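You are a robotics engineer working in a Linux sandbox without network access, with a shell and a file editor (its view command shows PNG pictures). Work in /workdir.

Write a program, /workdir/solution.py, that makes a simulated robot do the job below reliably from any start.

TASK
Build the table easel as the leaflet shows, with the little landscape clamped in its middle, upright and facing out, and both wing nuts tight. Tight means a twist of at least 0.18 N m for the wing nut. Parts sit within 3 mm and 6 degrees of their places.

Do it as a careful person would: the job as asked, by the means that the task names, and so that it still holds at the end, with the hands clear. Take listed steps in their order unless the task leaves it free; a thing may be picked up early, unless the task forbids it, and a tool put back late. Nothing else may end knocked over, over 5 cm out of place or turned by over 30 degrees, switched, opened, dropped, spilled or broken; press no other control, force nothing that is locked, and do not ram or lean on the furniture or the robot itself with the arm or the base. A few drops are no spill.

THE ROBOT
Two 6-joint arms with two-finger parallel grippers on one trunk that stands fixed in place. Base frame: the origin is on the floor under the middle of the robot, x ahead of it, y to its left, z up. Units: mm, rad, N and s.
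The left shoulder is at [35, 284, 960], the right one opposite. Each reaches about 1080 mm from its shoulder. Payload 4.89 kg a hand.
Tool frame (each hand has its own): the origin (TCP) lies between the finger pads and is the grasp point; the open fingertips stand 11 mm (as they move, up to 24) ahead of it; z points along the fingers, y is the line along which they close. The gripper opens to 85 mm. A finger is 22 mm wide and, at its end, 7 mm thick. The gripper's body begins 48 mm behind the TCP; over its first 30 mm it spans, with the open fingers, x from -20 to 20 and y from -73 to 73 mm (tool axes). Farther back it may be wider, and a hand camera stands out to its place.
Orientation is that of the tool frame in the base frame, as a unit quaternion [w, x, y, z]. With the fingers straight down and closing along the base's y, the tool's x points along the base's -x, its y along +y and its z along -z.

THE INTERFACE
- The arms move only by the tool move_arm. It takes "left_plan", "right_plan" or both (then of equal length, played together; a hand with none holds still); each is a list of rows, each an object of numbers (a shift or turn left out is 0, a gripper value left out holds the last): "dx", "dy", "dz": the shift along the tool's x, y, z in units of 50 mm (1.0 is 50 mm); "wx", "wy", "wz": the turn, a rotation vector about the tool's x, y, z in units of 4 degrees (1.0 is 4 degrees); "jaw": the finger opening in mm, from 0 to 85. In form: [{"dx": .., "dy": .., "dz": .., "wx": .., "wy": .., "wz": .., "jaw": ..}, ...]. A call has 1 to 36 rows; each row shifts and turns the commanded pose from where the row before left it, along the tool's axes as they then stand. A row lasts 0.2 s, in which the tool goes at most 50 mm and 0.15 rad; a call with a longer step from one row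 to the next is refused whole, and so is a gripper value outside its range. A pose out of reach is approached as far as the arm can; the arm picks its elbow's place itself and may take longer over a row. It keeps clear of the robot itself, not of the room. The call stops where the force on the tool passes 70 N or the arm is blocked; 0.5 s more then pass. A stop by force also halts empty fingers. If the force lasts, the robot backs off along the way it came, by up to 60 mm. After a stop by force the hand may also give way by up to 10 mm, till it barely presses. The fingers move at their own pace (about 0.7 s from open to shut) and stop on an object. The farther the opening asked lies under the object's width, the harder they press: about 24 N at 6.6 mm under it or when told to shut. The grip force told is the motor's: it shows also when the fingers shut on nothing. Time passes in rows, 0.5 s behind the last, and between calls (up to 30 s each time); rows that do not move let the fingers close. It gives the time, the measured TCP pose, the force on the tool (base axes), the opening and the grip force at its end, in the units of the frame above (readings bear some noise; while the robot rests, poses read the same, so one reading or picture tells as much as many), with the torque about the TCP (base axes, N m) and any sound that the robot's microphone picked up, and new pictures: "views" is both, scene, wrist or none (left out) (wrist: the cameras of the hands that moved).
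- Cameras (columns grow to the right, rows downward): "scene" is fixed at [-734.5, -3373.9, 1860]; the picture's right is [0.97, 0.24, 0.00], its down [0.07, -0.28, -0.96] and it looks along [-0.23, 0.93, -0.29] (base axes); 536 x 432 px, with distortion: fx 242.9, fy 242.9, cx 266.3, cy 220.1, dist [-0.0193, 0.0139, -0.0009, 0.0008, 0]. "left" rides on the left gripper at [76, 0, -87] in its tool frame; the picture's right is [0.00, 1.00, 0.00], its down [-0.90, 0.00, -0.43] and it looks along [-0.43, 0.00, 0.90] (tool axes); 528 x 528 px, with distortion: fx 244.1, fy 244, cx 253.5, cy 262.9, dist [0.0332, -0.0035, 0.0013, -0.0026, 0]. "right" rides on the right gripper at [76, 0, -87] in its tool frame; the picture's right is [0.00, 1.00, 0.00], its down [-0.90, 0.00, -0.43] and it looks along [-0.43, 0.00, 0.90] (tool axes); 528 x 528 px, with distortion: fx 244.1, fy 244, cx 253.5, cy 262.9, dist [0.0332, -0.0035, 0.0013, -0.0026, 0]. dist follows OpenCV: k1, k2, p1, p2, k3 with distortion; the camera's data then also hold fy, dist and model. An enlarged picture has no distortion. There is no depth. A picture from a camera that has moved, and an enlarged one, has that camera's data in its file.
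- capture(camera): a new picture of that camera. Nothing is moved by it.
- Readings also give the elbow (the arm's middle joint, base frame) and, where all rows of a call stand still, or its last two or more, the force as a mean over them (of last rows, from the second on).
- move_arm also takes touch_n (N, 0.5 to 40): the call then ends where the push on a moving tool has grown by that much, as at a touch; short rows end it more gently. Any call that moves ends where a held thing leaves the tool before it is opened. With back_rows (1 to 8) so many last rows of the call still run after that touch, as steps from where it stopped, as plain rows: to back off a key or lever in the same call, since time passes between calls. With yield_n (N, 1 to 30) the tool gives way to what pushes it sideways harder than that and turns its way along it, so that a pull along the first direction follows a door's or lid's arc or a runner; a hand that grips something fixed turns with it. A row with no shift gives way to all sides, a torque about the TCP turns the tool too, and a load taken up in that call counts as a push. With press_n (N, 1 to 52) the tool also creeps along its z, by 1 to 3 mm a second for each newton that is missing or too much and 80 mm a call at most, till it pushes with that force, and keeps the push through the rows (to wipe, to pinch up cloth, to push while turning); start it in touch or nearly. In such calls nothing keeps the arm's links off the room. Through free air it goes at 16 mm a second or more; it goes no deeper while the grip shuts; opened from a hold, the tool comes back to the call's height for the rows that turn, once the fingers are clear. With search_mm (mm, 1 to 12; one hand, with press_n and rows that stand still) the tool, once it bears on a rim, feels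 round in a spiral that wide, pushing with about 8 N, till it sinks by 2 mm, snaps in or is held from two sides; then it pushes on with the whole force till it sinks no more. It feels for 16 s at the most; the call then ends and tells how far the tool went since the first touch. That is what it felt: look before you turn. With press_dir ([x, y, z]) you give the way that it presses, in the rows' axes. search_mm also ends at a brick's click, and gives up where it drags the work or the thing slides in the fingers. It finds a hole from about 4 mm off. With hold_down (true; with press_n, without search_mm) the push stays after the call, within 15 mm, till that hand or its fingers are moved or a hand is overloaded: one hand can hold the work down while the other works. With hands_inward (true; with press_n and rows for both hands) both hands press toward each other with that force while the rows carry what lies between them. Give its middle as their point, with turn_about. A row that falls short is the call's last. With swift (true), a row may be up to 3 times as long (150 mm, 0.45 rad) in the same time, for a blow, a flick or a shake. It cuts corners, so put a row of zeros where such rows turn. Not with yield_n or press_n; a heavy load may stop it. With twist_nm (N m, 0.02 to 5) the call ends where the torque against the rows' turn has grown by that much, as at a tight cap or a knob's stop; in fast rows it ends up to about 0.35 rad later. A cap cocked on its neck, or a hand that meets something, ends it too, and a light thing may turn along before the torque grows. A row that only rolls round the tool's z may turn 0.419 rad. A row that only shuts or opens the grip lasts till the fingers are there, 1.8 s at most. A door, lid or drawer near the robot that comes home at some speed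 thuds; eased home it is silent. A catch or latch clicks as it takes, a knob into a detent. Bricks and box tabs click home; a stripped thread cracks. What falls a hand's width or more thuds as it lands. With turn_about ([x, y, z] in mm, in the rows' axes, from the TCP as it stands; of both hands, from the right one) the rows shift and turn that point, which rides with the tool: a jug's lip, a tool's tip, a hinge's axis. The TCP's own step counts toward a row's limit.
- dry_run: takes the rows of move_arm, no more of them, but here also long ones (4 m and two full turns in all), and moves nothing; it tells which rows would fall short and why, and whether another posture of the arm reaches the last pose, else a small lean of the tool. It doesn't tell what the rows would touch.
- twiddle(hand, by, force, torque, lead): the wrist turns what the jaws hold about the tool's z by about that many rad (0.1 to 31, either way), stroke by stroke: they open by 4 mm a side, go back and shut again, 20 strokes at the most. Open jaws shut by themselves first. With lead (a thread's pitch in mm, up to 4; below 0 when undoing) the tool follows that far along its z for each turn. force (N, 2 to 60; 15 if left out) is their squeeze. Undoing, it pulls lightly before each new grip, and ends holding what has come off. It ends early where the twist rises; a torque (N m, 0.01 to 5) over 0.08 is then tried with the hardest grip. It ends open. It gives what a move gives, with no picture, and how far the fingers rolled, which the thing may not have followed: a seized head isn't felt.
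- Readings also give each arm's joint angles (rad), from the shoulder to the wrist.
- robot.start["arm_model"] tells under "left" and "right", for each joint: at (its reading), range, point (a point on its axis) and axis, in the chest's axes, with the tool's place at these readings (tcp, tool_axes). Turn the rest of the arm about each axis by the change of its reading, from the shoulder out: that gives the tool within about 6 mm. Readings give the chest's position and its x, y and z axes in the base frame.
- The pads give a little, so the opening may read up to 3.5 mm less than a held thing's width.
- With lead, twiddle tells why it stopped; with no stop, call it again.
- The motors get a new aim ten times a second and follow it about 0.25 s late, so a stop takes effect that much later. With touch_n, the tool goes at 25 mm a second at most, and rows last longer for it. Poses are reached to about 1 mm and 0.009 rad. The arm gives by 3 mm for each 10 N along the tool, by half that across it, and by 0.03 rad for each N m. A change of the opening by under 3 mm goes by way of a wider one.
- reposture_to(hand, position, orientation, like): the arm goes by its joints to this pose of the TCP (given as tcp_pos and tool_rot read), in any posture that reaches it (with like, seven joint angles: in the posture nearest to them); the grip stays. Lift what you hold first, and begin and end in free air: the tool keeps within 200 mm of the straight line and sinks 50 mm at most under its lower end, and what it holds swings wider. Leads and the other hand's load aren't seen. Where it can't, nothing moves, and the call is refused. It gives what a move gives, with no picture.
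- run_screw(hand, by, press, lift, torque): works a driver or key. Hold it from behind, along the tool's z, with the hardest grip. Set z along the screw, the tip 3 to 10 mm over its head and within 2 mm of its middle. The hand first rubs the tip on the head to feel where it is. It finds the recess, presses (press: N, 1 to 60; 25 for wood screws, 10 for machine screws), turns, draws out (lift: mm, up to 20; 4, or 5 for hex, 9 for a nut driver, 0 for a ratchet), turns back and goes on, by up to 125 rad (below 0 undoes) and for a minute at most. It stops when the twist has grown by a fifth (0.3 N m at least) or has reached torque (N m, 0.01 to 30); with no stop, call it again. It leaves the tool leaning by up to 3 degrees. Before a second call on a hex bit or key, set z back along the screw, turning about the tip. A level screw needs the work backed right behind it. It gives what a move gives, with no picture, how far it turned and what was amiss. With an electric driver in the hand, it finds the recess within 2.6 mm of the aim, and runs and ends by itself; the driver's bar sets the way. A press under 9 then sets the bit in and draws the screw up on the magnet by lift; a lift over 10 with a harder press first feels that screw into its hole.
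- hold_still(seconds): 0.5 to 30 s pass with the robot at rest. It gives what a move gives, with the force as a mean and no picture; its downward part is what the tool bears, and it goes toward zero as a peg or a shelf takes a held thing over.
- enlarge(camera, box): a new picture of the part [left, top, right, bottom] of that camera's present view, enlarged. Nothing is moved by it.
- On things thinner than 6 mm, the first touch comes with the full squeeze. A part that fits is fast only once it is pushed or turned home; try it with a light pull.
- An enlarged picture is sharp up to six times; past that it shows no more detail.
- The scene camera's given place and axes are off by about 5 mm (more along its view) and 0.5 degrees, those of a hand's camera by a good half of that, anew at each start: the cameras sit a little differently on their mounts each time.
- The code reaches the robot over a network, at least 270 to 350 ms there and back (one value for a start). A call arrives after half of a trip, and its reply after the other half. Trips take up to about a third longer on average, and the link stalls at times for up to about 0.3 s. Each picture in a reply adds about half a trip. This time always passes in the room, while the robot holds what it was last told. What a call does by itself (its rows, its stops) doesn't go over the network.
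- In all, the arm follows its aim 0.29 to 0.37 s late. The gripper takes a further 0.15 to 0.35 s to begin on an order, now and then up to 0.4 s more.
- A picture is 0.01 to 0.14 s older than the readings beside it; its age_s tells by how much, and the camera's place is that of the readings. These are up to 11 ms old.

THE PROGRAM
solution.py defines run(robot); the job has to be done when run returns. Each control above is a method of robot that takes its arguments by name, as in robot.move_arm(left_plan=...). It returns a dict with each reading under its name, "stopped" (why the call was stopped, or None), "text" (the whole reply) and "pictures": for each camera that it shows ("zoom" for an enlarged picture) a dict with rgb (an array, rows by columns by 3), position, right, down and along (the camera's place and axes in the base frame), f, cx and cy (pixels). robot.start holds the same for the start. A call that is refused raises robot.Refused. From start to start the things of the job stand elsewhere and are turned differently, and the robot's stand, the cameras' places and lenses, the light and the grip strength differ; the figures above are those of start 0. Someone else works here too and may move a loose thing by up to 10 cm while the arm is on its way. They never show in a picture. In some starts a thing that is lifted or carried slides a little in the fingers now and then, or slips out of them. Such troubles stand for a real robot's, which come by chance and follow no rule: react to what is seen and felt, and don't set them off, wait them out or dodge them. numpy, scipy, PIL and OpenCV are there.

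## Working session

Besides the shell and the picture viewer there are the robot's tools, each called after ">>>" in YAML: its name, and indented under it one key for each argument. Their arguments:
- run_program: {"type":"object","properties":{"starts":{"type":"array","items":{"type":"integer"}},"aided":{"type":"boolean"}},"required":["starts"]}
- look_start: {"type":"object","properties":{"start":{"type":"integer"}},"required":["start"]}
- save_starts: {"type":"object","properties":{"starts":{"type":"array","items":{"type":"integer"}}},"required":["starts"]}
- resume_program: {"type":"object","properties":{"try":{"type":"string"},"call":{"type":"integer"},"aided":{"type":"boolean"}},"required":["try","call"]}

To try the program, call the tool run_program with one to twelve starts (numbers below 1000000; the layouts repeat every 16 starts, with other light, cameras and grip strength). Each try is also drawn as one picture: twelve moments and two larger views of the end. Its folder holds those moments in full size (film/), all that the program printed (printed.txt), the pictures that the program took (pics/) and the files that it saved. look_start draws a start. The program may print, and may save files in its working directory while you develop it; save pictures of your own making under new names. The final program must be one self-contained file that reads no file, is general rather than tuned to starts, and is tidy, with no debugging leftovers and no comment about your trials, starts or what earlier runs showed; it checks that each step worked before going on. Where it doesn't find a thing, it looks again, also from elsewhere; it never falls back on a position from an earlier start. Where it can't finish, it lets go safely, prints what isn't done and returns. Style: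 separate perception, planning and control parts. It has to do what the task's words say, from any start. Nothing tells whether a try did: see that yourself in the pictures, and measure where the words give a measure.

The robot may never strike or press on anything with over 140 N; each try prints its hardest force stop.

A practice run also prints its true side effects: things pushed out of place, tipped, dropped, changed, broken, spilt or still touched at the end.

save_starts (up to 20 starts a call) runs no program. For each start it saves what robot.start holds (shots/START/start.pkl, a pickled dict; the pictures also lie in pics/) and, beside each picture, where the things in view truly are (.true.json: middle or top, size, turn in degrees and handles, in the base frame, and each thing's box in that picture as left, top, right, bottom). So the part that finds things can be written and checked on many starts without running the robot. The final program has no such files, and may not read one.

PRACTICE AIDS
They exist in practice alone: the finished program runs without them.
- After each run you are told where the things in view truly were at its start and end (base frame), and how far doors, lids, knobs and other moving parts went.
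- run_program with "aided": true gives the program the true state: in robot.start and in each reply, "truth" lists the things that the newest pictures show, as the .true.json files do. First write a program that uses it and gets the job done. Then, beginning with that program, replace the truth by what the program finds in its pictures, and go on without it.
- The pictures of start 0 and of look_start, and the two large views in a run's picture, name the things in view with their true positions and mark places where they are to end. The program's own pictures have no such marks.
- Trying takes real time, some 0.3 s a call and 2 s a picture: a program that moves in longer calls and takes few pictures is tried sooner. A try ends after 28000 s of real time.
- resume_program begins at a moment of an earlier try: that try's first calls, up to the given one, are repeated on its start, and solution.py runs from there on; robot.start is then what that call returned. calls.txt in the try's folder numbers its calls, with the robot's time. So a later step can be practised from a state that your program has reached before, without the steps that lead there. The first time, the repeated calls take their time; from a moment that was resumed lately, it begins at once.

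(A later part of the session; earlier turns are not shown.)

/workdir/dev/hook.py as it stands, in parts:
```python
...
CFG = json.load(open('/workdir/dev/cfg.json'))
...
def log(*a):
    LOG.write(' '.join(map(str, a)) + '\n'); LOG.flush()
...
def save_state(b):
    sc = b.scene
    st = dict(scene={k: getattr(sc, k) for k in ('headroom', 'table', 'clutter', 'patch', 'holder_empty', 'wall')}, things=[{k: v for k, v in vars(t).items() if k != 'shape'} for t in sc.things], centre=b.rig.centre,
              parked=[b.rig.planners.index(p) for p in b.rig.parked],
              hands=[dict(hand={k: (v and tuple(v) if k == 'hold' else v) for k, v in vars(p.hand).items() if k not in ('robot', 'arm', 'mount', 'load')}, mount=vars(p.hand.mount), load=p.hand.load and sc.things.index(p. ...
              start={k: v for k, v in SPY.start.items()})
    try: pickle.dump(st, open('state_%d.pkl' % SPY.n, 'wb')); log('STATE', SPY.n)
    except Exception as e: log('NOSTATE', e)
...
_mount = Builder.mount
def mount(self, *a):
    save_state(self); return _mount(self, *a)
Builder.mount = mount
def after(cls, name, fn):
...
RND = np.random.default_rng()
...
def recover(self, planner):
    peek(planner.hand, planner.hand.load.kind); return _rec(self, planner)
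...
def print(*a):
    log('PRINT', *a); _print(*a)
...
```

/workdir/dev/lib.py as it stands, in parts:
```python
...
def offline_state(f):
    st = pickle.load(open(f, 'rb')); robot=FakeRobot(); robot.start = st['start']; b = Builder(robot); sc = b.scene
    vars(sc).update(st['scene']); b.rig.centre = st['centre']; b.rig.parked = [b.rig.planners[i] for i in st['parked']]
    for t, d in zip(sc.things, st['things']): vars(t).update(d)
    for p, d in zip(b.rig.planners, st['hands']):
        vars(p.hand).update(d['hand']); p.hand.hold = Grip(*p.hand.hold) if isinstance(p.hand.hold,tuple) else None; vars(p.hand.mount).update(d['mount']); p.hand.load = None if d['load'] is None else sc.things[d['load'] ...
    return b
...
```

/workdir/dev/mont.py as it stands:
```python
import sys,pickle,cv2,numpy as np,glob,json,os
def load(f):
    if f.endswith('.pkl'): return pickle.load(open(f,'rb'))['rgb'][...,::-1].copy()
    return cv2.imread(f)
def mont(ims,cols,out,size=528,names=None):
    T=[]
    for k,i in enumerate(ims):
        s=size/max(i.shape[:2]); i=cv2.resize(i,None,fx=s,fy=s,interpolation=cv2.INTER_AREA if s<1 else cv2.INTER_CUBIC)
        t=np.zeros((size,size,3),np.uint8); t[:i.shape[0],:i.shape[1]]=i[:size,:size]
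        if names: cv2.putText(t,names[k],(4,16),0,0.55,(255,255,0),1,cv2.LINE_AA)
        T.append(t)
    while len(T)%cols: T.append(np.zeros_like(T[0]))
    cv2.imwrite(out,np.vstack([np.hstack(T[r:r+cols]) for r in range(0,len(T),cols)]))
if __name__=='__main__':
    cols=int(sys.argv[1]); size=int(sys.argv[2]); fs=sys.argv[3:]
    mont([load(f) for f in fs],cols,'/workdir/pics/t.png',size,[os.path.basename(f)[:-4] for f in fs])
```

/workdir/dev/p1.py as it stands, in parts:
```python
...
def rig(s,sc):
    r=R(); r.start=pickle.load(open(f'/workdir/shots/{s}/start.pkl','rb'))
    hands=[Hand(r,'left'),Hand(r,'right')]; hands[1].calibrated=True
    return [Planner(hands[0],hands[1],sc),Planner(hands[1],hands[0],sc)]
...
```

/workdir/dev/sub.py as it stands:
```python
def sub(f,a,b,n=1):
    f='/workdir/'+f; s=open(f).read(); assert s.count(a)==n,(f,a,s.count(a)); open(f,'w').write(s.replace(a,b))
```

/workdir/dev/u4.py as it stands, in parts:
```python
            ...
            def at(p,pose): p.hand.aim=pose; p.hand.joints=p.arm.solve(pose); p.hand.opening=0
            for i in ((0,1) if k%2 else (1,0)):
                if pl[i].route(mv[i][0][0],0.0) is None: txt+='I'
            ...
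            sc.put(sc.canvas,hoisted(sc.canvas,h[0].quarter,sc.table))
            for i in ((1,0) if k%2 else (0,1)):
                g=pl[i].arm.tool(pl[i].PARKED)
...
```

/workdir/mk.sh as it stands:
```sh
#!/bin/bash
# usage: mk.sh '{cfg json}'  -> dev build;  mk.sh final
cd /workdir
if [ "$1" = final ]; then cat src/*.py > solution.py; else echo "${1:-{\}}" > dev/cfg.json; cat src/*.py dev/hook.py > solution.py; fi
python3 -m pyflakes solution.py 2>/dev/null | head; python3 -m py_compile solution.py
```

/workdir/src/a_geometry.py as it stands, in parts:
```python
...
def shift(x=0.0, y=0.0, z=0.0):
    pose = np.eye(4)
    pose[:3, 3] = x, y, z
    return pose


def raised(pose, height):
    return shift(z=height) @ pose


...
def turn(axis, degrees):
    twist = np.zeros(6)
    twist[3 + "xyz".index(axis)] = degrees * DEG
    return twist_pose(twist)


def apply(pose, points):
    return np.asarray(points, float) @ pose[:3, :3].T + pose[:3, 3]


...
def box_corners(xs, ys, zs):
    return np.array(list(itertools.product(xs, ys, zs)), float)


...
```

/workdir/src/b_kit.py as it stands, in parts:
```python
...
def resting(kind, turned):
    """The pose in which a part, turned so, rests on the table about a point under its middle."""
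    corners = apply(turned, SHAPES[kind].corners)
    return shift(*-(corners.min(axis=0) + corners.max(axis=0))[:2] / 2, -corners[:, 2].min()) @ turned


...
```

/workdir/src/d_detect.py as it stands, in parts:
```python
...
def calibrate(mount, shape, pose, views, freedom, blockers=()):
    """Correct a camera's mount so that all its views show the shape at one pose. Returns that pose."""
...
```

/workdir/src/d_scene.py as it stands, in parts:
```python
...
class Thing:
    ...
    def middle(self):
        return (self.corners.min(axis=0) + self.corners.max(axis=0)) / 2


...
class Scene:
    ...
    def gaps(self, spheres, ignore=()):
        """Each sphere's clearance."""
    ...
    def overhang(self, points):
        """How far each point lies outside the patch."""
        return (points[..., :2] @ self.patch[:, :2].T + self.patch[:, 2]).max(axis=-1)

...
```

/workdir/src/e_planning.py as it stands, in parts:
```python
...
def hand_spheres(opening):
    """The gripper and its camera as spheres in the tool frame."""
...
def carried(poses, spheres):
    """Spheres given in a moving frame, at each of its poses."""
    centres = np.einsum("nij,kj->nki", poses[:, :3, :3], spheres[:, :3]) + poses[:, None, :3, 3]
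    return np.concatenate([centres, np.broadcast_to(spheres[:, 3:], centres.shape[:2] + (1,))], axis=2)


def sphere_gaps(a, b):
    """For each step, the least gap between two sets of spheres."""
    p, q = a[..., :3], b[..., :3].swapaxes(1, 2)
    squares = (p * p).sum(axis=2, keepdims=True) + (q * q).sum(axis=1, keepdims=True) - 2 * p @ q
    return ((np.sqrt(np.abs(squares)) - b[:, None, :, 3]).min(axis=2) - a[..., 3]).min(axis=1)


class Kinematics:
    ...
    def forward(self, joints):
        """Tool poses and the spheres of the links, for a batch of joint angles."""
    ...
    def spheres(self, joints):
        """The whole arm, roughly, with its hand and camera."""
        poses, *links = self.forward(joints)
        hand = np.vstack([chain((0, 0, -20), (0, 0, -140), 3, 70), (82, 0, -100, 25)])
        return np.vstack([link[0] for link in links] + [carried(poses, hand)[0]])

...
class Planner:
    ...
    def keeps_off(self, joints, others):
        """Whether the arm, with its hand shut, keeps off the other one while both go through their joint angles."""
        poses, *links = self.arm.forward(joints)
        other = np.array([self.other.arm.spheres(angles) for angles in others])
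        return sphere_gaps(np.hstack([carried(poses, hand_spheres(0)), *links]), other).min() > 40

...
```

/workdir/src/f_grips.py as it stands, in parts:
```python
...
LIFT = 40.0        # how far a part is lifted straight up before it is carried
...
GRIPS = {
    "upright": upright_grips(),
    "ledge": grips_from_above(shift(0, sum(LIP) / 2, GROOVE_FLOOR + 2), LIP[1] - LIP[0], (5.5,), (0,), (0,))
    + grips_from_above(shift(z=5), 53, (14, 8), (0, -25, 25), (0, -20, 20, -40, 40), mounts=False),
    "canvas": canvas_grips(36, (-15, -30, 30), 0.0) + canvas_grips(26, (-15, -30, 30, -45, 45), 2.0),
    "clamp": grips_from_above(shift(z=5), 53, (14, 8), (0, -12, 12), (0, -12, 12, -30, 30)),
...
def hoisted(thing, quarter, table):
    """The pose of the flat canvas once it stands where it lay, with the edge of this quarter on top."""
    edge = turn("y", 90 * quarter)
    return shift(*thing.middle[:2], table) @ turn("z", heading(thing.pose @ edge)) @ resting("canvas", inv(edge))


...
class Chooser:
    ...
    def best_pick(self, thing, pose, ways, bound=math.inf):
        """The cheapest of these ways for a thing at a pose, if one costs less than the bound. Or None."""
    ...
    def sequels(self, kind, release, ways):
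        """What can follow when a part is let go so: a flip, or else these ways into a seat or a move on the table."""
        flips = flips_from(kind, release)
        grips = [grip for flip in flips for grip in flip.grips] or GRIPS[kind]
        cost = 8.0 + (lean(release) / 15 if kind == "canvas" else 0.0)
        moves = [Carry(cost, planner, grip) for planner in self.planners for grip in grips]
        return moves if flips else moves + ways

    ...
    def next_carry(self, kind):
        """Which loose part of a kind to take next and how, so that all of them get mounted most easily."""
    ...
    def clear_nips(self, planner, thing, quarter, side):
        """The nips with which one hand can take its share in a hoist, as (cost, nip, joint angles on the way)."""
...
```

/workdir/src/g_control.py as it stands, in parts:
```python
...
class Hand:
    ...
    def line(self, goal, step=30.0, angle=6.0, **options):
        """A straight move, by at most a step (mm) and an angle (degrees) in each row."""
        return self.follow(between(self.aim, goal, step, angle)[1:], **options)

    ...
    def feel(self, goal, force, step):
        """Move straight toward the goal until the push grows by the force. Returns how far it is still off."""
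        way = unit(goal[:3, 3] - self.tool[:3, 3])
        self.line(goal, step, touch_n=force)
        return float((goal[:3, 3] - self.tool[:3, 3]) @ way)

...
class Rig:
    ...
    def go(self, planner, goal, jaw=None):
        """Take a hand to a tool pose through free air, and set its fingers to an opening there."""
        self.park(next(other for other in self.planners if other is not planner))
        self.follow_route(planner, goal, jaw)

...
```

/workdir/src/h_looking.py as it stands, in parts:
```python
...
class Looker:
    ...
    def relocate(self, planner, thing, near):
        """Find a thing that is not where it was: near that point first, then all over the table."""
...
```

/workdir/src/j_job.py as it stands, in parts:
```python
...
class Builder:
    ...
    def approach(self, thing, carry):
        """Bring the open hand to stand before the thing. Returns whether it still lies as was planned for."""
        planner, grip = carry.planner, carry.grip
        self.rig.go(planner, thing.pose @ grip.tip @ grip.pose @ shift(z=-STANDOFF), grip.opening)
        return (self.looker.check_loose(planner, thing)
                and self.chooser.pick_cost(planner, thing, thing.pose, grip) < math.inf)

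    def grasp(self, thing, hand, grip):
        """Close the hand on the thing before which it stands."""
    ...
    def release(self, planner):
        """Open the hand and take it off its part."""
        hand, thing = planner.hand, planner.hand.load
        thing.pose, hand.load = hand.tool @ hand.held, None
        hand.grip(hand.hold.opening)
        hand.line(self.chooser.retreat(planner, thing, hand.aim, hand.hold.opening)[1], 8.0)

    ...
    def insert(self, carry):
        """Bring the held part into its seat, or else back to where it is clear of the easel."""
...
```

```bash
cd /workdir; cut -c1-200 runs/061_start244/log.txt | grep -v "^  #\|    fit"
```

```text
STATE 179
> mount canvas
< next_carry cpu 3 None
< hoist cpu 2 ['HOIST', 0, (0, 15, 0.0), (180, 15, 0.0)]
> hoist canvas
     EXTRA {'2.55 times; it has an f, cx and cy of its own': ''}
   IN_STEP True [array([-1.5,  2.7,  1.6]), array([ 1.8, -2.8,  1.7])] [array([ 0.2, -0.3,  0.5]), array([-1.7,  1. , -0.4])]
      truth landscape [551.0, 18.0, 785.0] yaw -59.0 tilt 178 foot 720.0
   IN_STEP True [array([-0.1,  0.6,  0.3]), array([-0.4,  0.3, -0.1])] [array([-0.2, -1.1, -1.8]), array([-0.9,  2.8, -4.5])]
      truth landscape [549.0, 16.0, 785.0] yaw -59.0 tilt 179 foot 720.0
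    put canvas [552.3  18.  784.8] yaw -60 lean 180
< turn_canvas cpu 0 True
< turn_canvas cpu 0 False
     EXTRA {'3.03 times; it has an f, cx and cy of its own': ''}
< next_carry cpu 1 canvas left cost 17.9 slant 45 open 24 lean 180 RELAY [534.   74.6 810.2] lean 90
> approach canvas
     EXTRA {'2.43 times; it has an f, cx and cy of its own': ''}
> grasp canvas
> set_down
> release
     EXTRA {'2.46 times; it has an f, cx and cy of its own': ''}
< turn_canvas cpu 0 False
< next_carry cpu 1 canvas left cost 7.1 slant 45 open 24 lean 90 RELAY [600.2  13.6 720.5] lean 0
> approach canvas
     EXTRA {'2.04 times; it has an f, cx and cy of its own': ''}
> grasp canvas
> set_down
> release
     EXTRA {'2.03 times; it has an f, cx and cy of its own': ''}
< turn_canvas cpu 0 False
< next_carry cpu 0 canvas left cost 2.4 slant 0 open 32.0 lean 0 
> approach canvas
     EXTRA {'1.82 times; it has an f, cx and cy of its own': ''}
> grasp canvas
> insert
> sight
     EXTRA {'1.89 times; it has an f, cx and cy of its own': ''}
> enter
> lower
> leave
> release
   OFF canvas [-2.9 -0.2  0.3]
      truth base [747.0, 95.0, 741.0] yaw -142.0 tilt 0 foot 720.0
      truth landscape [737.0, 114.0, 862.0] yaw -142.0 tilt 2 foot 797.0
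> grasp canvas
> lower
> release
   OFF canvas [ 0.5 -0.2  0.3]
      truth base [747.0, 95.0, 741.0] yaw -142.0 tilt 0 foot 720.0
      truth landscape [733.0, 112.0, 862.0] yaw -142.0 tilt 2 foot 797.0
< turn_canvas cpu 0 False
> put_away
> put_away
> let_go
> park
PRINT The easel is built.
STATE 265
PRINT calls 265 cpu 12 real 100
```

```bash
cd /workdir; ./mk.sh '{"state":"/workdir/runs/053_start233/state_180.pkl","until":"canvas"}'
```

```text
(no output)
```

>>> resume_program:
  try: "053_start233"
  call: 180
  aided: true

```text
start 233: the program ran to its end; ended at 787 s after 89 calls; force stops 0; side effects: none; picture: runs/062_start233/film.png
truly, at the start (base frame, mm): easel base middle [682.0, 34.0, 741.0], turned 31.0 degrees; easel upright middle [520.0, 90.0, 727.0], turned -42.0 degrees; easel upright middle [493.0, 146.0, 727.0], turned -44.0 degrees; dark easel ledge middle [545.0, -105.0, 735.0], turned -42.0 degrees; little landscape middle [934.0, -92.0, 791.0], turned -40.0 degrees; pale easel clamp middle [860.0, -176.0, 732.0], turned 126.0 degrees; head rail middle [780.0, -218.0, 727.0], turned -47.0 degrees; wing nut middle [719.0, -320.0, 729.0], turned -54.0 degrees; wing nut middle [652.0, -208.0, 729.0], turned 111.0 degrees; brass thumb nut middle [829.0, -349.0, 735.0], turned -45.0 degrees; brass thumb nut middle [866.0, -387.0, 735.0], turned -45.0 degrees; fittings board middle [885.0, -406.0, 728.0], turned -45.0 degrees; fibre washer middle [903.0, -424.0, 739.0], turned -45.0 degrees; orange oil study middle [965.0, -348.0, 776.0], turned -45.0 degrees; green oil study middle [990.0, -322.0, 776.0], turned -45.0 degrees; fibre washer middle [938.0, -459.0, 739.0], turned -45.0 degrees
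truly, at the end (base frame, mm): easel base middle [683.0, 33.0, 741.0], turned 31.0 degrees; easel upright middle [730.0, 61.0, 860.0], turned 31.0 degrees; easel upright middle [635.0, 5.0, 860.0], turned 31.0 degrees; dark easel ledge middle [679.0, 41.0, 797.0], turned -149.0 degrees; little landscape middle [672.0, 51.0, 862.0], turned -149.0 degrees; pale easel clamp middle [860.0, -176.0, 732.0], turned 126.0 degrees; head rail middle [780.0, -218.0, 727.0], turned -47.0 degrees; wing nut middle [719.0, -320.0, 729.0], turned -54.0 degrees; wing nut middle [652.0, -208.0, 729.0], turned 111.0 degrees
The easel is built.
calls 269 cpu 25 real 136
```

```bash
cd /workdir; cat > hl.sh <<'EOF'
#!/bin/bash
for d in /workdir/runs/$1*; do echo "== $(basename $d)"; grep -E -A${2:-0} "PRINT|OFF canvas|next_carry.*(canvas|None)|suspects|< hoist|IN_STEP|DROPPING|truth landscape|Error" $d/log.txt | sed 's/array//g; s/  */ /g; s/cpu [0-9]*//' | cut -c1-170; done
EOF
chmod +x hl.sh; ./hl.sh 062; ./mk.sh '{"state":"/workdir/runs/046_start190/state_202.pkl","until":"canvas"}'
```

```text
== 062_start233
< next_carry  None
< hoist  ['HOIST', 0, (0, 15, 0.0), (180, 15, 0.0)]
--
 IN_STEP True [([0.2, 1.1, 0.2]), ([-0.5, -2.1, -0.3])] [([ 0.4, -1.4, 1.2]), ([0.4, 0.5, 0.6])]
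 truth landscape [446.0, 77.0, 785.0] yaw -120.0 tilt 176 foot 720.0
--
 IN_STEP True [([ 0. , -0.3, 0.1]), ([0., 0., 0.])] [([-0.4, -2.1, 0.1]), ([ 0.2, 1.9, -2.2])]
 truth landscape [441.0, 80.0, 785.0] yaw -120.0 tilt 179 foot 720.0
--
< next_carry  canvas right cost 18.2 slant 45 open 24 lean 180 RELAY [501.2 -25.9 809.1] lean 90
--
< suspects  [(0.26, ([493.4, 98.6, 817. ]), 139), (0.32, ([501.5, -42.2, 723.3]), 14), (0.29, ([466. , 99.1, 752.2]), 99)]
--
< suspects  [(0.88, ([477.5, 103.1, 809.1]), 90), (0.32, ([571.5, -24.7, 719.4]), 0), (0.29, ([512.6, -53.5, 719.4]), 0)]
--
< next_carry  canvas right cost 4.3 slant 45 open 24 lean 90 RELAY [511.9 -6. 719.4] lean 0
--
< next_carry  canvas right cost 2.4 slant 0 open 32.0 lean 0 
--
 OFF canvas [-0. 0. 0.]
--
 truth landscape [672.0, 51.0, 862.0] yaw -149.0 tilt 2 foot 797.0
--
PRINT The easel is built.
--
PRINT calls 269  real 136
```

>>> resume_program:
  try: "046_start190"
  call: 202
  aided: true

```text
start 190: the program ran to its end; ended at 875 s after 66 calls; force stops 0; side effects: none; picture: runs/063_start190/film.png
truly, at the start (base frame, mm): easel base middle [425.0, -508.0, 741.0], turned 104.0 degrees; easel upright middle [370.0, -347.0, 727.0], turned -90.0 degrees; easel upright middle [315.0, -295.0, 727.0], turned -91.0 degrees; dark easel ledge middle [262.0, -606.0, 735.0], turned -90.0 degrees; little landscape middle [484.0, -735.0, 791.0], turned -90.0 degrees; pale easel clamp middle [365.0, -787.0, 732.0], turned -116.0 degrees; head rail middle [548.0, -734.0, 727.0], turned 98.0 degrees; wing nut middle [188.0, -663.0, 729.0], turned 102.0 degrees; wing nut middle [183.0, -767.0, 729.0], turned -65.0 degrees; brass thumb nut middle [239.0, -936.0, 735.0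], turned -90.0 degrees; brass thumb nut middle [239.0, -883.0, 735.0], turned -90.0 degrees; orange oil study middle [336.0, -978.0, 776.0], turned -90.0 degrees; fibre washer middle [239.0, -988.0, 739.0], turned -90.0 degrees; fittings board middle [239.0, -963.0, 728.0], turned -90.0 degrees; green oil study middle [372.0, -978.0, 776.0], turned -90.0 degrees; fibre washer middle [239.0, -1038.0, 739.0], turned -90.0 degrees
truly, at the end (base frame, mm): easel base middle [426.0, -507.0, 741.0], turned 104.0 degrees; easel upright middle [440.0, -561.0, 859.0], turned 104.0 degrees; easel upright middle [413.0, -454.0, 859.0], turned 104.0 degrees; dark easel ledge middle [418.0, -510.0, 797.0], turned -76.0 degrees; little landscape middle [285.0, -548.0, 728.0], turned -51.0 degrees; pale easel clamp middle [365.0, -787.0, 732.0], turned -116.0 degrees; head rail middle [548.0, -734.0, 727.0], turned 98.0 degrees; wing nut middle [188.0, -663.0, 729.0], turned 102.0 degrees; wing nut middle [183.0, -767.0, 729.0], turned -65.0 degrees
no hand can get at the canvas
no hand can get at the canvas
no hand can get at the canvas
no hand can get at the canvas
no hand can get at the canvas
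no hand can get at the canvas
the canvas could not be mounted
Not done: 1 x canvas not mounted
calls 268 cpu 115 real 205
```

```bash
cd /workdir; ./hl.sh 063
```

```text
== 063_start190
< next_carry  None
< hoist  None
--
< suspects  [(0.74, ([ 234. , -587.4, 728.2]), 91), (0.52, ([ 470.9, -650.5, 716.9]), 4), (0.45, ([ 428.2, -563.7, 813. ]), 91)]
--
< suspects  [(0.63, ([ 234.4, -588. , 727.9]), 90), (0.36, ([ 252.5, -581.8, 803. ]), 124), (0.23, ([ 205.7, -519.1, 719.6]), 0)]
--
PRINT no hand can get at the canvas
< next_carry  None
< hoist  None
--
< suspects  [(0.72, ([ 233.8, -587.6, 727.6]), 89), (0.53, ([ 364.3, -504. , 718.7]), 11), (0.24, ([ 25.9, -699.4, 761.9]), 112)]
--
< suspects  [(0.55, ([ 234.2, -587.8, 727.8]), 90), (0.27, ([ 272.5, -472.1, 809.3]), 90), (0.33, ([ 250.8, -580.7, 801.2]), 124)]
--
< suspects  [(0.7, ([ 234.6, -588.3, 729.6]), 91), (0.24, ([ 248.7, -542.7, 728.4]), 3), (0.22, ([ 251.8, -574.5, 723.5]), 55)]
--
PRINT no hand can get at the canvas
< next_carry  None
< hoist  None
--
< suspects  [(0.7, ([ 233.9, -588.4, 727.6]), 89), (0.5, ([ 375.6, -544.8, 737. ]), 4), (0.41, ([ 242. , -591. , 729.3]), 53)]
--
< suspects  [(0.72, ([ 234.3, -588. , 728. ]), 90), (0.38, ([ 330. , -443.3, 740.8]), 9), (0.2, ([ 194.5, -539.2, 725.6]), 0)]
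--
PRINT no hand can get at the canvas
< next_carry  None
< hoist  None
--
< suspects  [(0.63, ([ 234.7, -587.2, 728.5]), 91), (0.4, ([ 407.2, -514.5, 810.5]), 93), (0.34, ([ 415.6, -547.7, 805.6]), 89)]
--
< suspects  [(0.72, ([ 234.8, -587.5, 728.4]), 90), (0.63, ([ 396.1, -512.9, 721.5]), 5), (0.52, ([ 56.6, -612.4, 715. ]), 44)]
--
PRINT no hand can get at the canvas
< next_carry  None
< hoist  None
--
< suspects  [(0.6, ([ 234.8, -587.4, 728.5]), 90), (0.41, ([ 280.8, -445.1, 821.5]), 95), (0.33, ([ 426. , -588.7, 740.1]), 1)]
--
< suspects  [(0.73, ([ 234.7, -587.6, 728.4]), 90), (0.62, ([ 398.2, -518.6, 721.2]), 4), (0.45, ([ 382.3, -479.5, 809.4]), 90)]
--
PRINT no hand can get at the canvas
< next_carry  None
< hoist  None
--
< suspects  [(0.61, ([ 234.9, -587.4, 728.4]), 90), (0.44, ([ 410.8, -523.9, 746.1]), 3), (0.42, ([ 387.6, -381.1, 811. ]), 92)]
--
< suspects  [(0.74, ([ 234.7, -587.8, 728.8]), 90), (0.59, ([ 396.2, -511.9, 726.2]), 5), (0.28, ([ 299.4, -461. , 809.3]), 90)]
--
PRINT no hand can get at the canvas
PRINT the canvas could not be mounted
--
PRINT Not done: 1 x canvas not mounted
--
PRINT calls 268  real 205
```

```bash
cd /workdir; ls runs | tail -3; diff -rq src src_054; cat > dev/u6.py <<'EOF'
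exec(open('/workdir/dev/lib.py').read())
b=offline_state(sys.argv[1]); sc,ch,pl=b.scene,b.chooser,b.rig.planners; thing=sc.canvas
o=[]
for quarter, sides in itertools.product(range(4), ((0, 180), (180, 0))):
    goal = hoisted(thing, quarter, sc.table)
    on=ch.best_pick(thing, goal, ch.sequels(thing.kind, goal, []))
    opt=[ch.clear_nips(p, thing, quarter, side) for p, side in zip(pl, sides)]
    n=sum(pl[0].keeps_off(a[2],b[2]) and pl[1].keeps_off(b[2],a[2]) for a,b in itertools.product(*opt))
    def gap(p,joints,others):
        poses, *links = p.arm.forward(joints)
        other = np.array([p.other.arm.spheres(angles) for angles in others])
        return sphere_gaps(np.hstack([carried(poses, hand_spheres(0)), *links]), other).min()
    def fine(ja,jb):
        S=[]
        for p,j in zip(pl,(ja,jb)):
            poses, *links = p.arm.forward(j); S.append(np.hstack([carried(poses, hand_spheres(0)), *links]))
        return sphere_gaps(*S).min()
    g=max([min(gap(pl[0],a[2],b[2]),gap(pl[1],b[2],a[2])) for a,b in itertools.product(*opt)],default=np.nan)
    f=max([fine(a[2],b[2]) for a,b in itertools.product(*opt)],default=np.nan)
    print(quarter,sides,'%s%d/%d/%d'%('+' if on else '-',len(opt[0]),len(opt[1]),n),round(g,1),round(f,1))
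EOF
OMP_NUM_THREADS=1 python3 dev/u6.py runs/046_start190/state_202.pkl
```

```text
061_start244
062_start233
063_start190
Files src/e_planning.py and src_054/e_planning.py differ
Files src/f_grips.py and src_054/f_grips.py differ
Files src/g_control.py and src_054/g_control.py differ
Files src/j_job.py and src_054/j_job.py differ
0 (0, 180) +0/0/0 nan nan
0 (180, 0) +0/6/0 nan nan
1 (0, 180) -0/0/0 nan nan
1 (180, 0) -0/0/0 nan nan
2 (0, 180) +0/0/0 nan nan
2 (180, 0) +0/20/0 nan nan
3 (0, 180) -0/28/0 nan nan
3 (180, 0) -0/0/0 nan nan
```

```bash
cd /workdir; python3 - <<'EOF'
import sys; sys.path.insert(0,'dev')
from sub import sub
sub('dev/hook.py','''def mount(self, *a):
    save_state(self); return _mount(self, *a)
''','''def lay_flat(b):
    sc, ch, thing = b.scene, b.chooser, b.scene.canvas
    for attempt in range(3):
        picks = [p for p in ch.picks(thing, GRIPS['canvas'])]; face = int(RND.choice([-1, 1])); way = None
        for k in range(3000):
            c = sc.base.middle[:2] + RND.uniform(-350, 350, 2)
            if sc.overhang(c) > -25: continue
            p = shift(*c, sc.table) @ turn('z', RND.uniform(0, 360)) @ resting('canvas', turn('x', 90 * face))
            pts = apply(p, box_corners(np.linspace(-90, 90, 19), (0,), np.linspace(-15, 130, 14)))
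            if sc.gaps(np.c_[pts, 0 * pts[:, 0]], [thing, 'table']).min() < 4 or sc.overhang(pts).max() > 45: continue
            goal = raised(p @ shift(z=-4) @ turn('x', -68 * face), -4.5)
            way = ch.best_pick(thing, goal, picks)
            if way: break
        if not way: return log('PRINT no lay')
        way = way._replace(goal=goal); hand = way.planner.hand
        if not hand.calibrated: b.looker.calibrate(way.planner)
        if b.approach(thing, way): break
    try:
        b.grasp(thing, hand, way.grip); hand.line(raised(hand.aim, LIFT), 8.0)
        b.rig.go(way.planner, raised(goal, LIFT) @ hand.hold.pose); hand.feel(raised(goal, -4) @ hand.hold.pose, 2.5, 3.0); b.release(way.planner)
        b.looker.relocate(way.planner, thing, np.r_[c, 0])
    except Slipped: b.recover(way.planner)
def mount(self, *a):
    if a[0] == 'canvas' and CFG.get('lay'): lay_flat(self)
    save_state(self); return _mount(self, *a)
''')
sub('dev/u4.py','for i in ((0,1) if k%2 else (1,0)):','order=(0,1) if sc.base.middle[1]>0 else (1,0)\n            for i in order:')
sub('dev/u4.py','for i in ((1,0) if k%2 else (0,1)):','for i in order[::-1]:')
sub('hl.sh','grep -E -A${2:-0}','grep -E')
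EOF
export OMP_NUM_THREADS=1; (timeout 500 python3 dev/u4.py 2 3 14 > /tmp/a.txt 2>&1 &  timeout 500 python3 dev/u4.py 8 12 15 > /tmp/b.txt 2>&1; wait); cat /tmp/a.txt /tmp/b.txt | cut -c1-200; ./mk.sh '{"lay":1,"until":"canvas"}'
```

```text
2 (294,-508):- (276,-497):2 (254,-543):0 (254,-454):2 (345,-475):- (317,-488):- 26
3 (302,-347):- (254,-399):- (335,-421):0 (262,-267):2 (293,-373):0 (316,-339):0 26
Traceback (most recent call last):
  File "/workdir/dev/u4.py", line 4, in <module>
    sc,pl,ch=setup(s); r=np.random.default_rng(s); o=[]; t=time.time()
             ~~~~~^^^
  File "<string>", line 2, in setup
  File "<string>", line 9, in scene_of
  File "<string>", line 20, in load_survey
FileNotFoundError: [Errno 2] No such file or directory: '/workdir/data/s14.pkl'
8 (396,-303):- (309,-286):0 (300,-579):1 (267,-625):0 (257,-593):0I (292,-521):3 29
12 (582,-131):1 (431,127):0 (564,-173):0 (621,327):0IO (478,128):0 (535,-86):0 32
Traceback (most recent call last):
  File "/workdir/dev/u4.py", line 4, in <module>
    sc,pl,ch=setup(s); r=np.random.default_rng(s); o=[]; t=time.time()
             ~~~~~^^^
  File "<string>", line 2, in setup
  File "<string>", line 9, in scene_of
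  File "<string>", line 20, in load_survey
FileNotFoundError: [Errno 2] No such file or directory: '/workdir/data/s15.pkl'
```

>>> run_program:
  starts: [256,257,258,259,260,261,262,263,264,265,266,267]
  aided: true

```text
start 256: the program ran to its end; ended at 423 s after 153 calls; force stops 0; side effects: none; picture: runs/064_start256/film.png
truly, at the start (base frame, mm): easel base middle [694.0, 40.0, 741.0], turned -40.0 degrees; easel upright middle [537.0, 113.0, 727.0], turned -49.0 degrees; easel upright middle [448.0, 138.0, 727.0], turned -44.0 degrees; dark easel ledge middle [562.0, -71.0, 735.0], turned -30.0 degrees; little landscape middle [897.0, -71.0, 791.0], turned -56.0 degrees; pale easel clamp middle [802.0, -156.0, 732.0], turned -43.0 degrees; head rail middle [703.0, -225.0, 727.0], turned -51.0 degrees; wing nut middle [898.0, -263.0, 729.0], turned 57.0 degrees; wing nut middle [902.0, -197.0, 729.0], turned 46.0 degrees; brass thumb nut middle [829.0, -349.0, 735.0], turned -45.0 degrees; brass thumb nut middle [866.0, -386.0, 735.0], turned -45.0 degrees; leaflet middle [886.0, 231.0, 853.0], turned -47.0 degrees; fittings board middle [885.0, -406.0, 728.0], turned -45.0 degrees; fibre washer middle [903.0, -423.0, 739.0], turned -45.0 degrees; orange oil study middle [965.0, -348.0, 776.0], turned -45.0 degrees; green oil study middle [990.0, -322.0, 776.0], turned -45.0 degrees
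truly, at the end (base frame, mm): easel base middle [692.0, 43.0, 741.0], turned -39.0 degrees; easel upright middle [650.0, 78.0, 859.0], turned -39.0 degrees; easel upright middle [734.0, 8.0, 859.0], turned -39.0 degrees; dark easel ledge middle [686.0, 37.0, 797.0], turned -39.0 degrees; little landscape middle [487.0, 59.0, 728.0], turned 61.0 degrees; pale easel clamp middle [802.0, -156.0, 732.0], turned -43.0 degrees; head rail middle [703.0, -225.0, 727.0], turned -51.0 degrees; wing nut middle [898.0, -263.0, 729.0], turned 57.0 degrees; wing nut middle [902.0, -197.0, 729.0], turned 46.0 degrees
the upright slipped out of the fingers
the left arm finds no clear way
the left arm finds no clear way
the left arm finds no clear way
the left arm finds no clear way
the left arm finds no clear way
the left arm finds no clear way
the canvas could not be mounted
Not done: 1 x canvas not mounted
calls 153 cpu 93 real 481

start 257: the program ran to its end; ended at 289 s after 103 calls; force stops 0; side effects: none; picture: runs/064_start257/film.png
truly, at the start (base frame, mm): easel base middle [667.0, 28.0, 741.0], turned -50.0 degrees; easel upright middle [521.0, 99.0, 727.0], turned -44.0 degrees; easel upright middle [504.0, 183.0, 727.0], turned -41.0 degrees; dark easel ledge middle [562.0, -115.0, 735.0], turned -48.0 degrees; little landscape middle [864.0, -86.0, 791.0], turned -42.0 degrees; pale easel clamp middle [847.0, -191.0, 732.0], turned -47.0 degrees; head rail middle [748.0, -216.0, 727.0], turned -44.0 degrees; wing nut middle [827.0, 75.0, 729.0], turned 33.0 degrees; wing nut middle [694.0, -271.0, 729.0], turned 174.0 degrees; leaflet middle [896.0, 240.0, 853.0], turned -39.0 degrees; brass thumb nut middle [829.0, -349.0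, 735.0], turned -45.0 degrees; brass thumb nut middle [866.0, -386.0, 735.0], turned -45.0 degrees; fittings board middle [885.0, -406.0, 728.0], turned -45.0 degrees; fibre washer middle [903.0, -423.0, 739.0], turned -45.0 degrees; orange oil study middle [965.0, -348.0, 776.0], turned -45.0 degrees
truly, at the end (base frame, mm): easel base middle [668.0, 27.0, 741.0], turned -50.0 degrees; easel upright middle [632.0, 69.0, 860.0], turned -50.0 degrees; easel upright middle [703.0, -16.0, 860.0], turned -50.0 degrees; dark easel ledge middle [661.0, 22.0, 797.0], turned -50.0 degrees; little landscape middle [652.0, 13.0, 862.0], turned -50.0 degrees; pale easel clamp middle [847.0, -191.0, 732.0], turned -47.0 degrees; head rail middle [748.0, -216.0, 727.0], turned -44.0 degrees; wing nut middle [694.0, -271.0, 729.0], turned 174.0 degrees
The easel is built.
calls 103 cpu 34 real 265

start 258: the program ran to its end; ended at 740 s after 216 calls; force stops 0; side effects: none; picture: runs/064_start258/film.png
truly, at the start (base frame, mm): easel base middle [497.0, -467.0, 741.0], turned -89.0 degrees; easel upright middle [374.0, -327.0, 727.0], turned -89.0 degrees; easel upright middle [409.0, -229.0, 727.0], turned -85.0 degrees; dark easel ledge middle [338.0, -489.0, 735.0], turned -96.0 degrees; little landscape middle [541.0, -680.0, 791.0], turned -86.0 degrees; pale easel clamp middle [424.0, -675.0, 732.0], turned -90.0 degrees; head rail middle [304.0, -670.0, 727.0], turned 158.0 degrees; wing nut middle [294.0, -754.0, 729.0], turned 170.0 degrees; wing nut middle [471.0, -790.0, 729.0], turned -48.0 degrees; canvas holder middle [541.0, -680.0, 730.0], turned -86.0 degrees
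truly, at the end (base frame, mm): easel base middle [494.0, -467.0, 741.0], turned -89.0 degrees; easel upright middle [495.0, -522.0, 859.0], turned 91.0 degrees; easel upright middle [492.0, -412.0, 859.0], turned -89.0 degrees; dark easel ledge middle [485.0, -468.0, 797.0], turned -89.0 degrees; little landscape middle [327.0, -454.0, 728.0], turned 41.0 degrees; pale easel clamp middle [424.0, -675.0, 732.0], turned -90.0 degrees; head rail middle [304.0, -670.0, 727.0], turned 158.0 degrees; wing nut middle [294.0, -754.0, 729.0], turned 170.0 degrees; wing nut middle [471.0, -790.0, 729.0], turned -48.0 degrees
something lies where the ledge was to be put
the ledge slipped out of the fingers
no hand can get at the canvas
no hand can get at the canvas
no hand can get at the canvas
no hand can get at the canvas
no hand can get at the canvas
no hand can get at the canvas
the canvas could not be mounted
Not done: 1 x canvas not mounted
calls 216 cpu 196 real 696

start 259: the program ran to its end; ended at 705 s after 238 calls; force stops 0; side effects: none; picture: runs/064_start259/film.png
truly, at the start (base frame, mm): easel base middle [541.0, -512.0, 741.0], turned 94.0 degrees; easel upright middle [406.0, -341.0, 727.0], turned -90.0 degrees; easel upright middle [364.0, -264.0, 727.0], turned -87.0 degrees; dark easel ledge middle [341.0, -492.0, 735.0], turned -100.0 degrees; little landscape middle [547.0, -777.0, 791.0], turned -72.0 degrees; pale easel clamp middle [437.0, -741.0, 732.0], turned -93.0 degrees; head rail middle [311.0, -695.0, 727.0], turned 86.0 degrees; wing nut middle [248.0, -798.0, 729.0], turned 80.0 degrees; wing nut middle [371.0, -705.0, 729.0], turned 122.0 degrees; brass thumb nut middle [289.0, -936.0, 735.0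], turned -90.0 degrees; brass thumb nut middle [289.0, -883.0, 735.0], turned -90.0 degrees; fibre washer middle [289.0, -988.0, 739.0], turned -90.0 degrees; orange oil study middle [386.0, -978.0, 776.0], turned -90.0 degrees; fittings board middle [289.0, -963.0, 728.0], turned -90.0 degrees; fibre washer middle [289.0, -1038.0, 739.0], turned -90.0 degrees; green oil study middle [422.0, -978.0, 776.0], turned -90.0 degrees
truly, at the end (base frame, mm): easel base middle [542.0, -512.0, 741.0], turned 93.0 degrees; easel upright middle [538.0, -457.0, 860.0], turned -87.0 degrees; easel upright middle [543.0, -567.0, 860.0], turned 93.0 degrees; dark easel ledge middle [533.0, -512.0, 797.0], turned -87.0 degrees; little landscape middle [520.0, -512.0, 862.0], turned -87.0 degrees; pale easel clamp middle [437.0, -741.0, 732.0], turned -93.0 degrees; head rail middle [311.0, -695.0, 727.0], turned 86.0 degrees; wing nut middle [248.0, -798.0, 729.0], turned 80.0 degrees; wing nut middle [371.0, -705.0, 729.0], turned 122.0 degrees
truly, parts that move: pedal bin lid turns from 0 (shut) to 94 (open) degrees: -0 at the start, -0 to -0 on the way, -0 at the end
the ledge slipped out of the fingers
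the canvas slipped out of the fingers
The easel is built.
calls 238 cpu 91 real 606

start 260: the program ran to its end; ended at 484 s after 167 calls; force stops 0; side effects: none; picture: runs/064_start260/film.png
truly, at the start (base frame, mm): easel base middle [745.0, 93.0, 741.0], turned -142.0 degrees; easel upright middle [511.0, 83.0, 727.0], turned -46.0 degrees; easel upright middle [499.0, 175.0, 727.0], turned -43.0 degrees; dark easel ledge middle [643.0, -38.0, 735.0], turned -44.0 degrees; little landscape middle [899.0, -91.0, 791.0], turned -32.0 degrees; pale easel clamp middle [845.0, -157.0, 732.0], turned -51.0 degrees; head rail middle [761.0, -217.0, 727.0], turned -47.0 degrees; wing nut middle [685.0, -292.0, 729.0], turned 22.0 degrees; leaflet middle [868.0, 288.0, 853.0], turned -45.0 degrees; brass thumb nut middle [829.0, -349.0, 735.0], turned -45.0 degrees; brass thumb nut middle [866.0, -387.0, 735.0], turned -45.0 degrees
truly, at the end (base frame, mm): easel base middle [741.0, 93.0, 741.0], turned -142.0 degrees; easel upright middle [785.0, 128.0, 859.0], turned -142.0 degrees; easel upright middle [698.0, 60.0, 859.0], turned -142.0 degrees; dark easel ledge middle [736.0, 100.0, 797.0], turned -142.0 degrees; little landscape middle [729.0, 110.0, 863.0], turned -142.0 degrees; pale easel clamp middle [845.0, -157.0, 732.0], turned -51.0 degrees; head rail middle [761.0, -217.0, 727.0], turned -47.0 degrees; wing nut middle [912.0, -10.0, 729.0], turned 118.0 degrees; wing nut middle [685.0, -292.0, 729.0], turned 22.0 degrees
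The easel is built.
calls 167 cpu 57 real 441

start 261: the program ran to its end; ended at 525 s after 175 calls; force stops 0; side effects: none; picture: runs/064_start261/film.png
truly, at the start (base frame, mm): easel base middle [696.0, 44.0, 741.0], turned -41.0 degrees; easel upright middle [503.0, 71.0, 727.0], turned -42.0 degrees; easel upright middle [509.0, 207.0, 727.0], turned -40.0 degrees; dark easel ledge middle [573.0, -97.0, 735.0], turned -56.0 degrees; little landscape middle [920.0, -102.0, 791.0], turned -56.0 degrees; pale easel clamp middle [813.0, -145.0, 732.0], turned -50.0 degrees; head rail middle [765.0, -248.0, 727.0], turned -59.0 degrees; wing nut middle [885.0, -262.0, 729.0], turned -13.0 degrees; wing nut middle [751.0, -329.0, 729.0], turned -16.0 degrees; brass thumb nut middle [829.0, -349.0, 735.0], turned -45.0 degrees; brass thumb nut middle [866.0, -386.0, 735.0], turned -45.0 degrees; fittings board middle [885.0, -406.0, 728.0], turned -45.0 degrees; orange oil study middle [965.0, -348.0, 776.0], turned -45.0 degrees; fibre washer middle [903.0, -423.0, 739.0], turned -45.0 degrees; green oil study middle [990.0, -322.0, 776.0], turned -45.0 degrees; leaflet middle [912.0, 263.0, 853.0], turned -47.0 degrees
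truly, at the end (base frame, mm): easel base middle [696.0, 45.0, 741.0], turned -40.0 degrees; easel upright middle [653.0, 79.0, 860.0], turned -40.0 degrees; easel upright middle [738.0, 9.0, 860.0], turned 140.0 degrees; dark easel ledge middle [690.0, 38.0, 797.0], turned -40.0 degrees; little landscape middle [681.0, 29.0, 862.0], turned -40.0 degrees; pale easel clamp middle [813.0, -145.0, 732.0], turned -50.0 degrees; head rail middle [765.0, -248.0, 727.0], turned -59.0 degrees; wing nut middle [885.0, -262.0, 729.0], turned -13.0 degrees; wing nut middle [751.0, -329.0, 729.0], turned -16.0 degrees
The easel is built.
calls 175 cpu 61 real 475

start 262: the program ran to its end; ended at 596 s after 209 calls; force stops 0; side effects: none; picture: runs/064_start262/film.png
truly, at the start (base frame, mm): easel base middle [700.0, 43.0, 741.0], turned -49.0 degrees; easel upright middle [522.0, 101.0, 727.0], turned -47.0 degrees; easel upright middle [511.0, 196.0, 727.0], turned -50.0 degrees; dark easel ledge middle [570.0, -55.0, 735.0], turned -52.0 degrees; little landscape middle [909.0, -76.0, 791.0], turned -26.0 degrees; pale easel clamp middle [791.0, -173.0, 732.0], turned -44.0 degrees; head rail middle [719.0, -233.0, 727.0], turned 144.0 degrees; wing nut middle [563.0, -169.0, 729.0], turned 2.0 degrees; wing nut middle [867.0, -304.0, 729.0], turned -24.0 degrees; brass thumb nut middle [829.0, -349.0, 735.0], turned -45.0 degrees; brass thumb nut middle [866.0, -387.0, 735.0], turned -45.0 degrees; fittings board middle [885.0, -406.0, 728.0], turned -45.0 degrees; fibre washer middle [903.0, -424.0, 739.0], turned -45.0 degrees; leaflet middle [905.0, 209.0, 853.0], turned -57.0 degrees; orange oil study middle [965.0, -348.0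, 776.0], turned -45.0 degrees; fibre washer middle [938.0, -459.0, 739.0], turned -45.0 degrees
truly, at the end (base frame, mm): easel base middle [702.0, 45.0, 741.0], turned -48.0 degrees; easel upright middle [665.0, 85.0, 860.0], turned -48.0 degrees; easel upright middle [738.0, 3.0, 860.0], turned 132.0 degrees; dark easel ledge middle [696.0, 38.0, 797.0], turned -48.0 degrees; little landscape middle [686.0, 31.0, 862.0], turned -48.0 degrees; pale easel clamp middle [791.0, -173.0, 732.0], turned -44.0 degrees; head rail middle [719.0, -233.0, 727.0], turned 144.0 degrees; wing nut middle [563.0, -169.0, 729.0], turned 2.0 degrees; wing nut middle [867.0, -304.0, 729.0], turned -24.0 degrees
the canvas slipped out of the fingers
The easel is built.
calls 209 cpu 78 real 537

start 263: the program ran to its end; ended at 423 s after 150 calls; force stops 0; side effects: none; picture: runs/064_start263/film.png
truly, at the start (base frame, mm): easel base middle [684.0, 38.0, 741.0], turned -51.0 degrees; easel upright middle [552.0, 127.0, 727.0], turned -45.0 degrees; easel upright middle [523.0, 215.0, 727.0], turned -51.0 degrees; dark easel ledge middle [469.0, -66.0, 735.0], turned -45.0 degrees; little landscape middle [910.0, -63.0, 791.0], turned -44.0 degrees; pale easel clamp middle [857.0, -172.0, 732.0], turned -61.0 degrees; head rail middle [695.0, -171.0, 727.0], turned -141.0 degrees; wing nut middle [555.0, -13.0, 729.0], turned -41.0 degrees; wing nut middle [775.0, -228.0, 729.0], turned -28.0 degrees; brass thumb nut middle [829.0, -349.0, 735.0], turned -45.0 degrees; brass thumb nut middle [866.0, -386.0, 735.0], turned -45.0 degrees; leaflet middle [908.0, 180.0, 853.0], turned -37.0 degrees; fittings board middle [885.0, -406.0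, 728.0], turned -45.0 degrees; fibre washer middle [903.0, -423.0, 739.0], turned -45.0 degrees; orange oil study middle [965.0, -348.0, 776.0], turned -45.0 degrees; green oil study middle [990.0, -322.0, 776.0], turned -45.0 degrees
truly, at the end (base frame, mm): easel base middle [682.0, 37.0, 741.0], turned -51.0 degrees; easel upright middle [647.0, 79.0, 860.0], turned -51.0 degrees; easel upright middle [715.0, -6.0, 860.0], turned -51.0 degrees; dark easel ledge middle [674.0, 32.0, 797.0], turned -51.0 degrees; little landscape middle [664.0, 24.0, 862.0], turned -51.0 degrees; pale easel clamp middle [857.0, -172.0, 732.0], turned -61.0 degrees; head rail middle [695.0, -171.0, 727.0], turned -141.0 degrees; wing nut middle [555.0, -13.0, 729.0], turned -41.0 degrees; wing nut middle [775.0, -228.0, 729.0], turned -28.0 degrees
The easel is built.
calls 150 cpu 55 real 373

start 264: the program ran to its end; ended at 529 s after 179 calls; force stops 0; side effects: none; picture: runs/064_start264/film.png
truly, at the start (base frame, mm): easel base middle [524.0, -506.0, 741.0], turned -91.0 degrees; easel upright middle [448.0, -367.0, 727.0], turned -90.0 degrees; easel upright middle [481.0, -297.0, 727.0], turned -99.0 degrees; dark easel ledge middle [325.0, -508.0, 735.0], turned 108.0 degrees; little landscape middle [578.0, -719.0, 791.0], turned -89.0 degrees; pale easel clamp middle [474.0, -724.0, 732.0], turned 87.0 degrees; head rail middle [377.0, -763.0, 727.0], turned -99.0 degrees; wing nut middle [316.0, -820.0, 729.0], turned 18.0 degrees; wing nut middle [302.0, -720.0, 729.0], turned 124.0 degrees; brass thumb nut middle [339.0, -936.0, 735.0], turned -90.0 degrees; brass thumb nut middle [339.0, -883.0, 735.0], turned -90.0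 degrees; fibre washer middle [339.0, -988.0, 739.0], turned -90.0 degrees; fittings board middle [339.0, -963.0, 728.0], turned -90.0 degrees; fibre washer middle [339.0, -1038.0, 739.0], turned -90.0 degrees; orange oil study middle [436.0, -978.0, 776.0], turned -90.0 degrees; green oil study middle [472.0, -978.0, 776.0], turned -90.0 degrees
truly, at the end (base frame, mm): easel base middle [522.0, -519.0, 741.0], turned -90.0 degrees; easel upright middle [521.0, -464.0, 860.0], turned -90.0 degrees; easel upright middle [521.0, -575.0, 860.0], turned -90.0 degrees; dark easel ledge middle [513.0, -520.0, 797.0], turned -90.0 degrees; little landscape middle [500.0, -518.0, 862.0], turned -90.0 degrees; pale easel clamp middle [474.0, -724.0, 732.0], turned 87.0 degrees; head rail middle [377.0, -763.0, 727.0], turned -99.0 degrees; wing nut middle [316.0, -820.0, 729.0], turned 18.0 degrees; wing nut middle [302.0, -720.0, 729.0], turned 124.0 degrees
the easel was not where it had been
The easel is built.
calls 179 cpu 80 real 499

start 265: the program ran to its end; ended at 485 s after 163 calls; force stops 0; side effects: none; picture: runs/064_start265/film.png
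truly, at the start (base frame, mm): easel base middle [682.0, 34.0, 741.0], turned 31.0 degrees; easel upright middle [520.0, 90.0, 727.0], turned -42.0 degrees; easel upright middle [493.0, 146.0, 727.0], turned -44.0 degrees; dark easel ledge middle [545.0, -105.0, 735.0], turned -42.0 degrees; little landscape middle [934.0, -92.0, 791.0], turned -40.0 degrees; pale easel clamp middle [860.0, -176.0, 732.0], turned 126.0 degrees; head rail middle [780.0, -218.0, 727.0], turned -47.0 degrees; wing nut middle [719.0, -320.0, 729.0], turned -54.0 degrees; wing nut middle [652.0, -208.0, 729.0], turned 111.0 degrees; leaflet middle [874.0, 175.0, 853.0], turned -45.0 degrees
truly, at the end (base frame, mm): easel base middle [684.0, 33.0, 741.0], turned 31.0 degrees; easel upright middle [731.0, 61.0, 860.0], turned 31.0 degrees; easel upright middle [636.0, 5.0, 860.0], turned 31.0 degrees; dark easel ledge middle [680.0, 41.0, 797.0], turned -149.0 degrees; little landscape middle [672.0, 50.0, 862.0], turned -149.0 degrees; pale easel clamp middle [860.0, -176.0, 732.0], turned 126.0 degrees; head rail middle [780.0, -218.0, 727.0], turned -47.0 degrees; wing nut middle [719.0, -320.0, 729.0], turned -54.0 degrees; wing nut middle [652.0, -208.0, 729.0], turned 111.0 degrees
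the fingers do not get down beside the canvas
The easel is built.
calls 163 cpu 84 real 502

start 266: the program ran to its end; ended at 813 s after 270 calls; force stops 0; side effects: none; picture: runs/064_start266/film.png
truly, at the start (base frame, mm): easel base middle [691.0, 38.0, 741.0], turned -36.0 degrees; easel upright middle [544.0, 121.0, 727.0], turned -46.0 degrees; easel upright middle [544.0, 223.0, 727.0], turned -41.0 degrees; dark easel ledge middle [555.0, -95.0, 735.0], turned 140.0 degrees; little landscape middle [930.0, -62.0, 791.0], turned -38.0 degrees; pale easel clamp middle [812.0, -142.0, 732.0], turned -45.0 degrees; head rail middle [777.0, -249.0, 727.0], turned -65.0 degrees; wing nut middle [835.0, -65.0, 729.0], turned -88.0 degrees; wing nut middle [656.0, -247.0, 729.0], turned 67.0 degrees; leaflet middle [904.0, 210.0, 853.0], turned -42.0 degrees; brass thumb nut middle [829.0, -349.0, 735.0], turned -45.0 degrees
truly, at the end (base frame, mm): easel base middle [693.0, 41.0, 741.0], turned -34.0 degrees; easel upright middle [647.0, 71.0, 859.0], turned 146.0 degrees; easel upright middle [738.0, 9.0, 859.0], turned 146.0 degrees; dark easel ledge middle [689.0, 33.0, 797.0], turned -34.0 degrees; little landscape middle [681.0, 23.0, 863.0], turned -34.0 degrees; pale easel clamp middle [812.0, -142.0, 732.0], turned -45.0 degrees; head rail middle [777.0, -249.0, 727.0], turned -65.0 degrees; wing nut middle [835.0, -65.0, 729.0], turned -88.0 degrees; wing nut middle [656.0, -247.0, 729.0], turned 67.0 degrees
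no hand can get at the canvas
the canvas slipped out of the fingers
The easel is built.
calls 270 cpu 149 real 717

start 267: the program ran to its end; ended at 726 s after 239 calls; force stops 0; side effects: none; picture: runs/064_start267/film.png
truly, at the start (base frame, mm): easel base middle [449.0, -446.0, 741.0], turned -88.0 degrees; easel upright middle [401.0, -296.0, 727.0], turned -89.0 degrees; easel upright middle [460.0, -232.0, 727.0], turned -89.0 degrees; dark easel ledge middle [245.0, -440.0, 735.0], turned -88.0 degrees; little landscape middle [596.0, -621.0, 791.0], turned -80.0 degrees; pale easel clamp middle [458.0, -715.0, 732.0], turned -76.0 degrees; head rail middle [317.0, -714.0, 727.0], turned -104.0 degrees; wing nut middle [319.0, -595.0, 729.0], turned 161.0 degrees; wing nut middle [231.0, -733.0, 729.0], turned 144.0 degrees; fibre washer middle [289.0, -938.0, 739.0], turned -90.0 degrees; brass thumb nut middle [289.0, -886.0, 735.0], turned -90.0 degrees; orange oil study middle [386.0, -928.0, 776.0], turned -90.0 degrees; fibre washer middle [289.0, -988.0, 739.0], turned -90.0 degrees; brass thumb nut middle [289.0, -833.0, 735.0], turned -90.0 degrees; fittings board middle [289.0, -913.0, 728.0], turned -90.0 degrees; green oil study middle [422.0, -928.0, 776.0], turned -90.0 degrees
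truly, at the end (base frame, mm): easel base middle [451.0, -448.0, 741.0], turned -88.0 degrees; easel upright middle [452.0, -503.0, 859.0], turned 92.0 degrees; easel upright middle [449.0, -393.0, 859.0], turned -88.0 degrees; dark easel ledge middle [442.0, -449.0, 797.0], turned -88.0 degrees; little landscape middle [267.0, -476.0, 728.0], turned 1.0 degrees; pale easel clamp middle [458.0, -715.0, 732.0], turned -76.0 degrees; head rail middle [317.0, -714.0, 727.0], turned -104.0 degrees; wing nut middle [319.0, -595.0, 729.0], turned 161.0 degrees; wing nut middle [231.0, -733.0, 729.0], turned 144.0 degrees
the upright slipped out of the fingers
no hand can get at the canvas
no hand can get at the canvas
no hand can get at the canvas
no hand can get at the canvas
no hand can get at the canvas
no hand can get at the canvas
the canvas could not be mounted
Not done: 1 x canvas not mounted
calls 239 cpu 187 real 701
```

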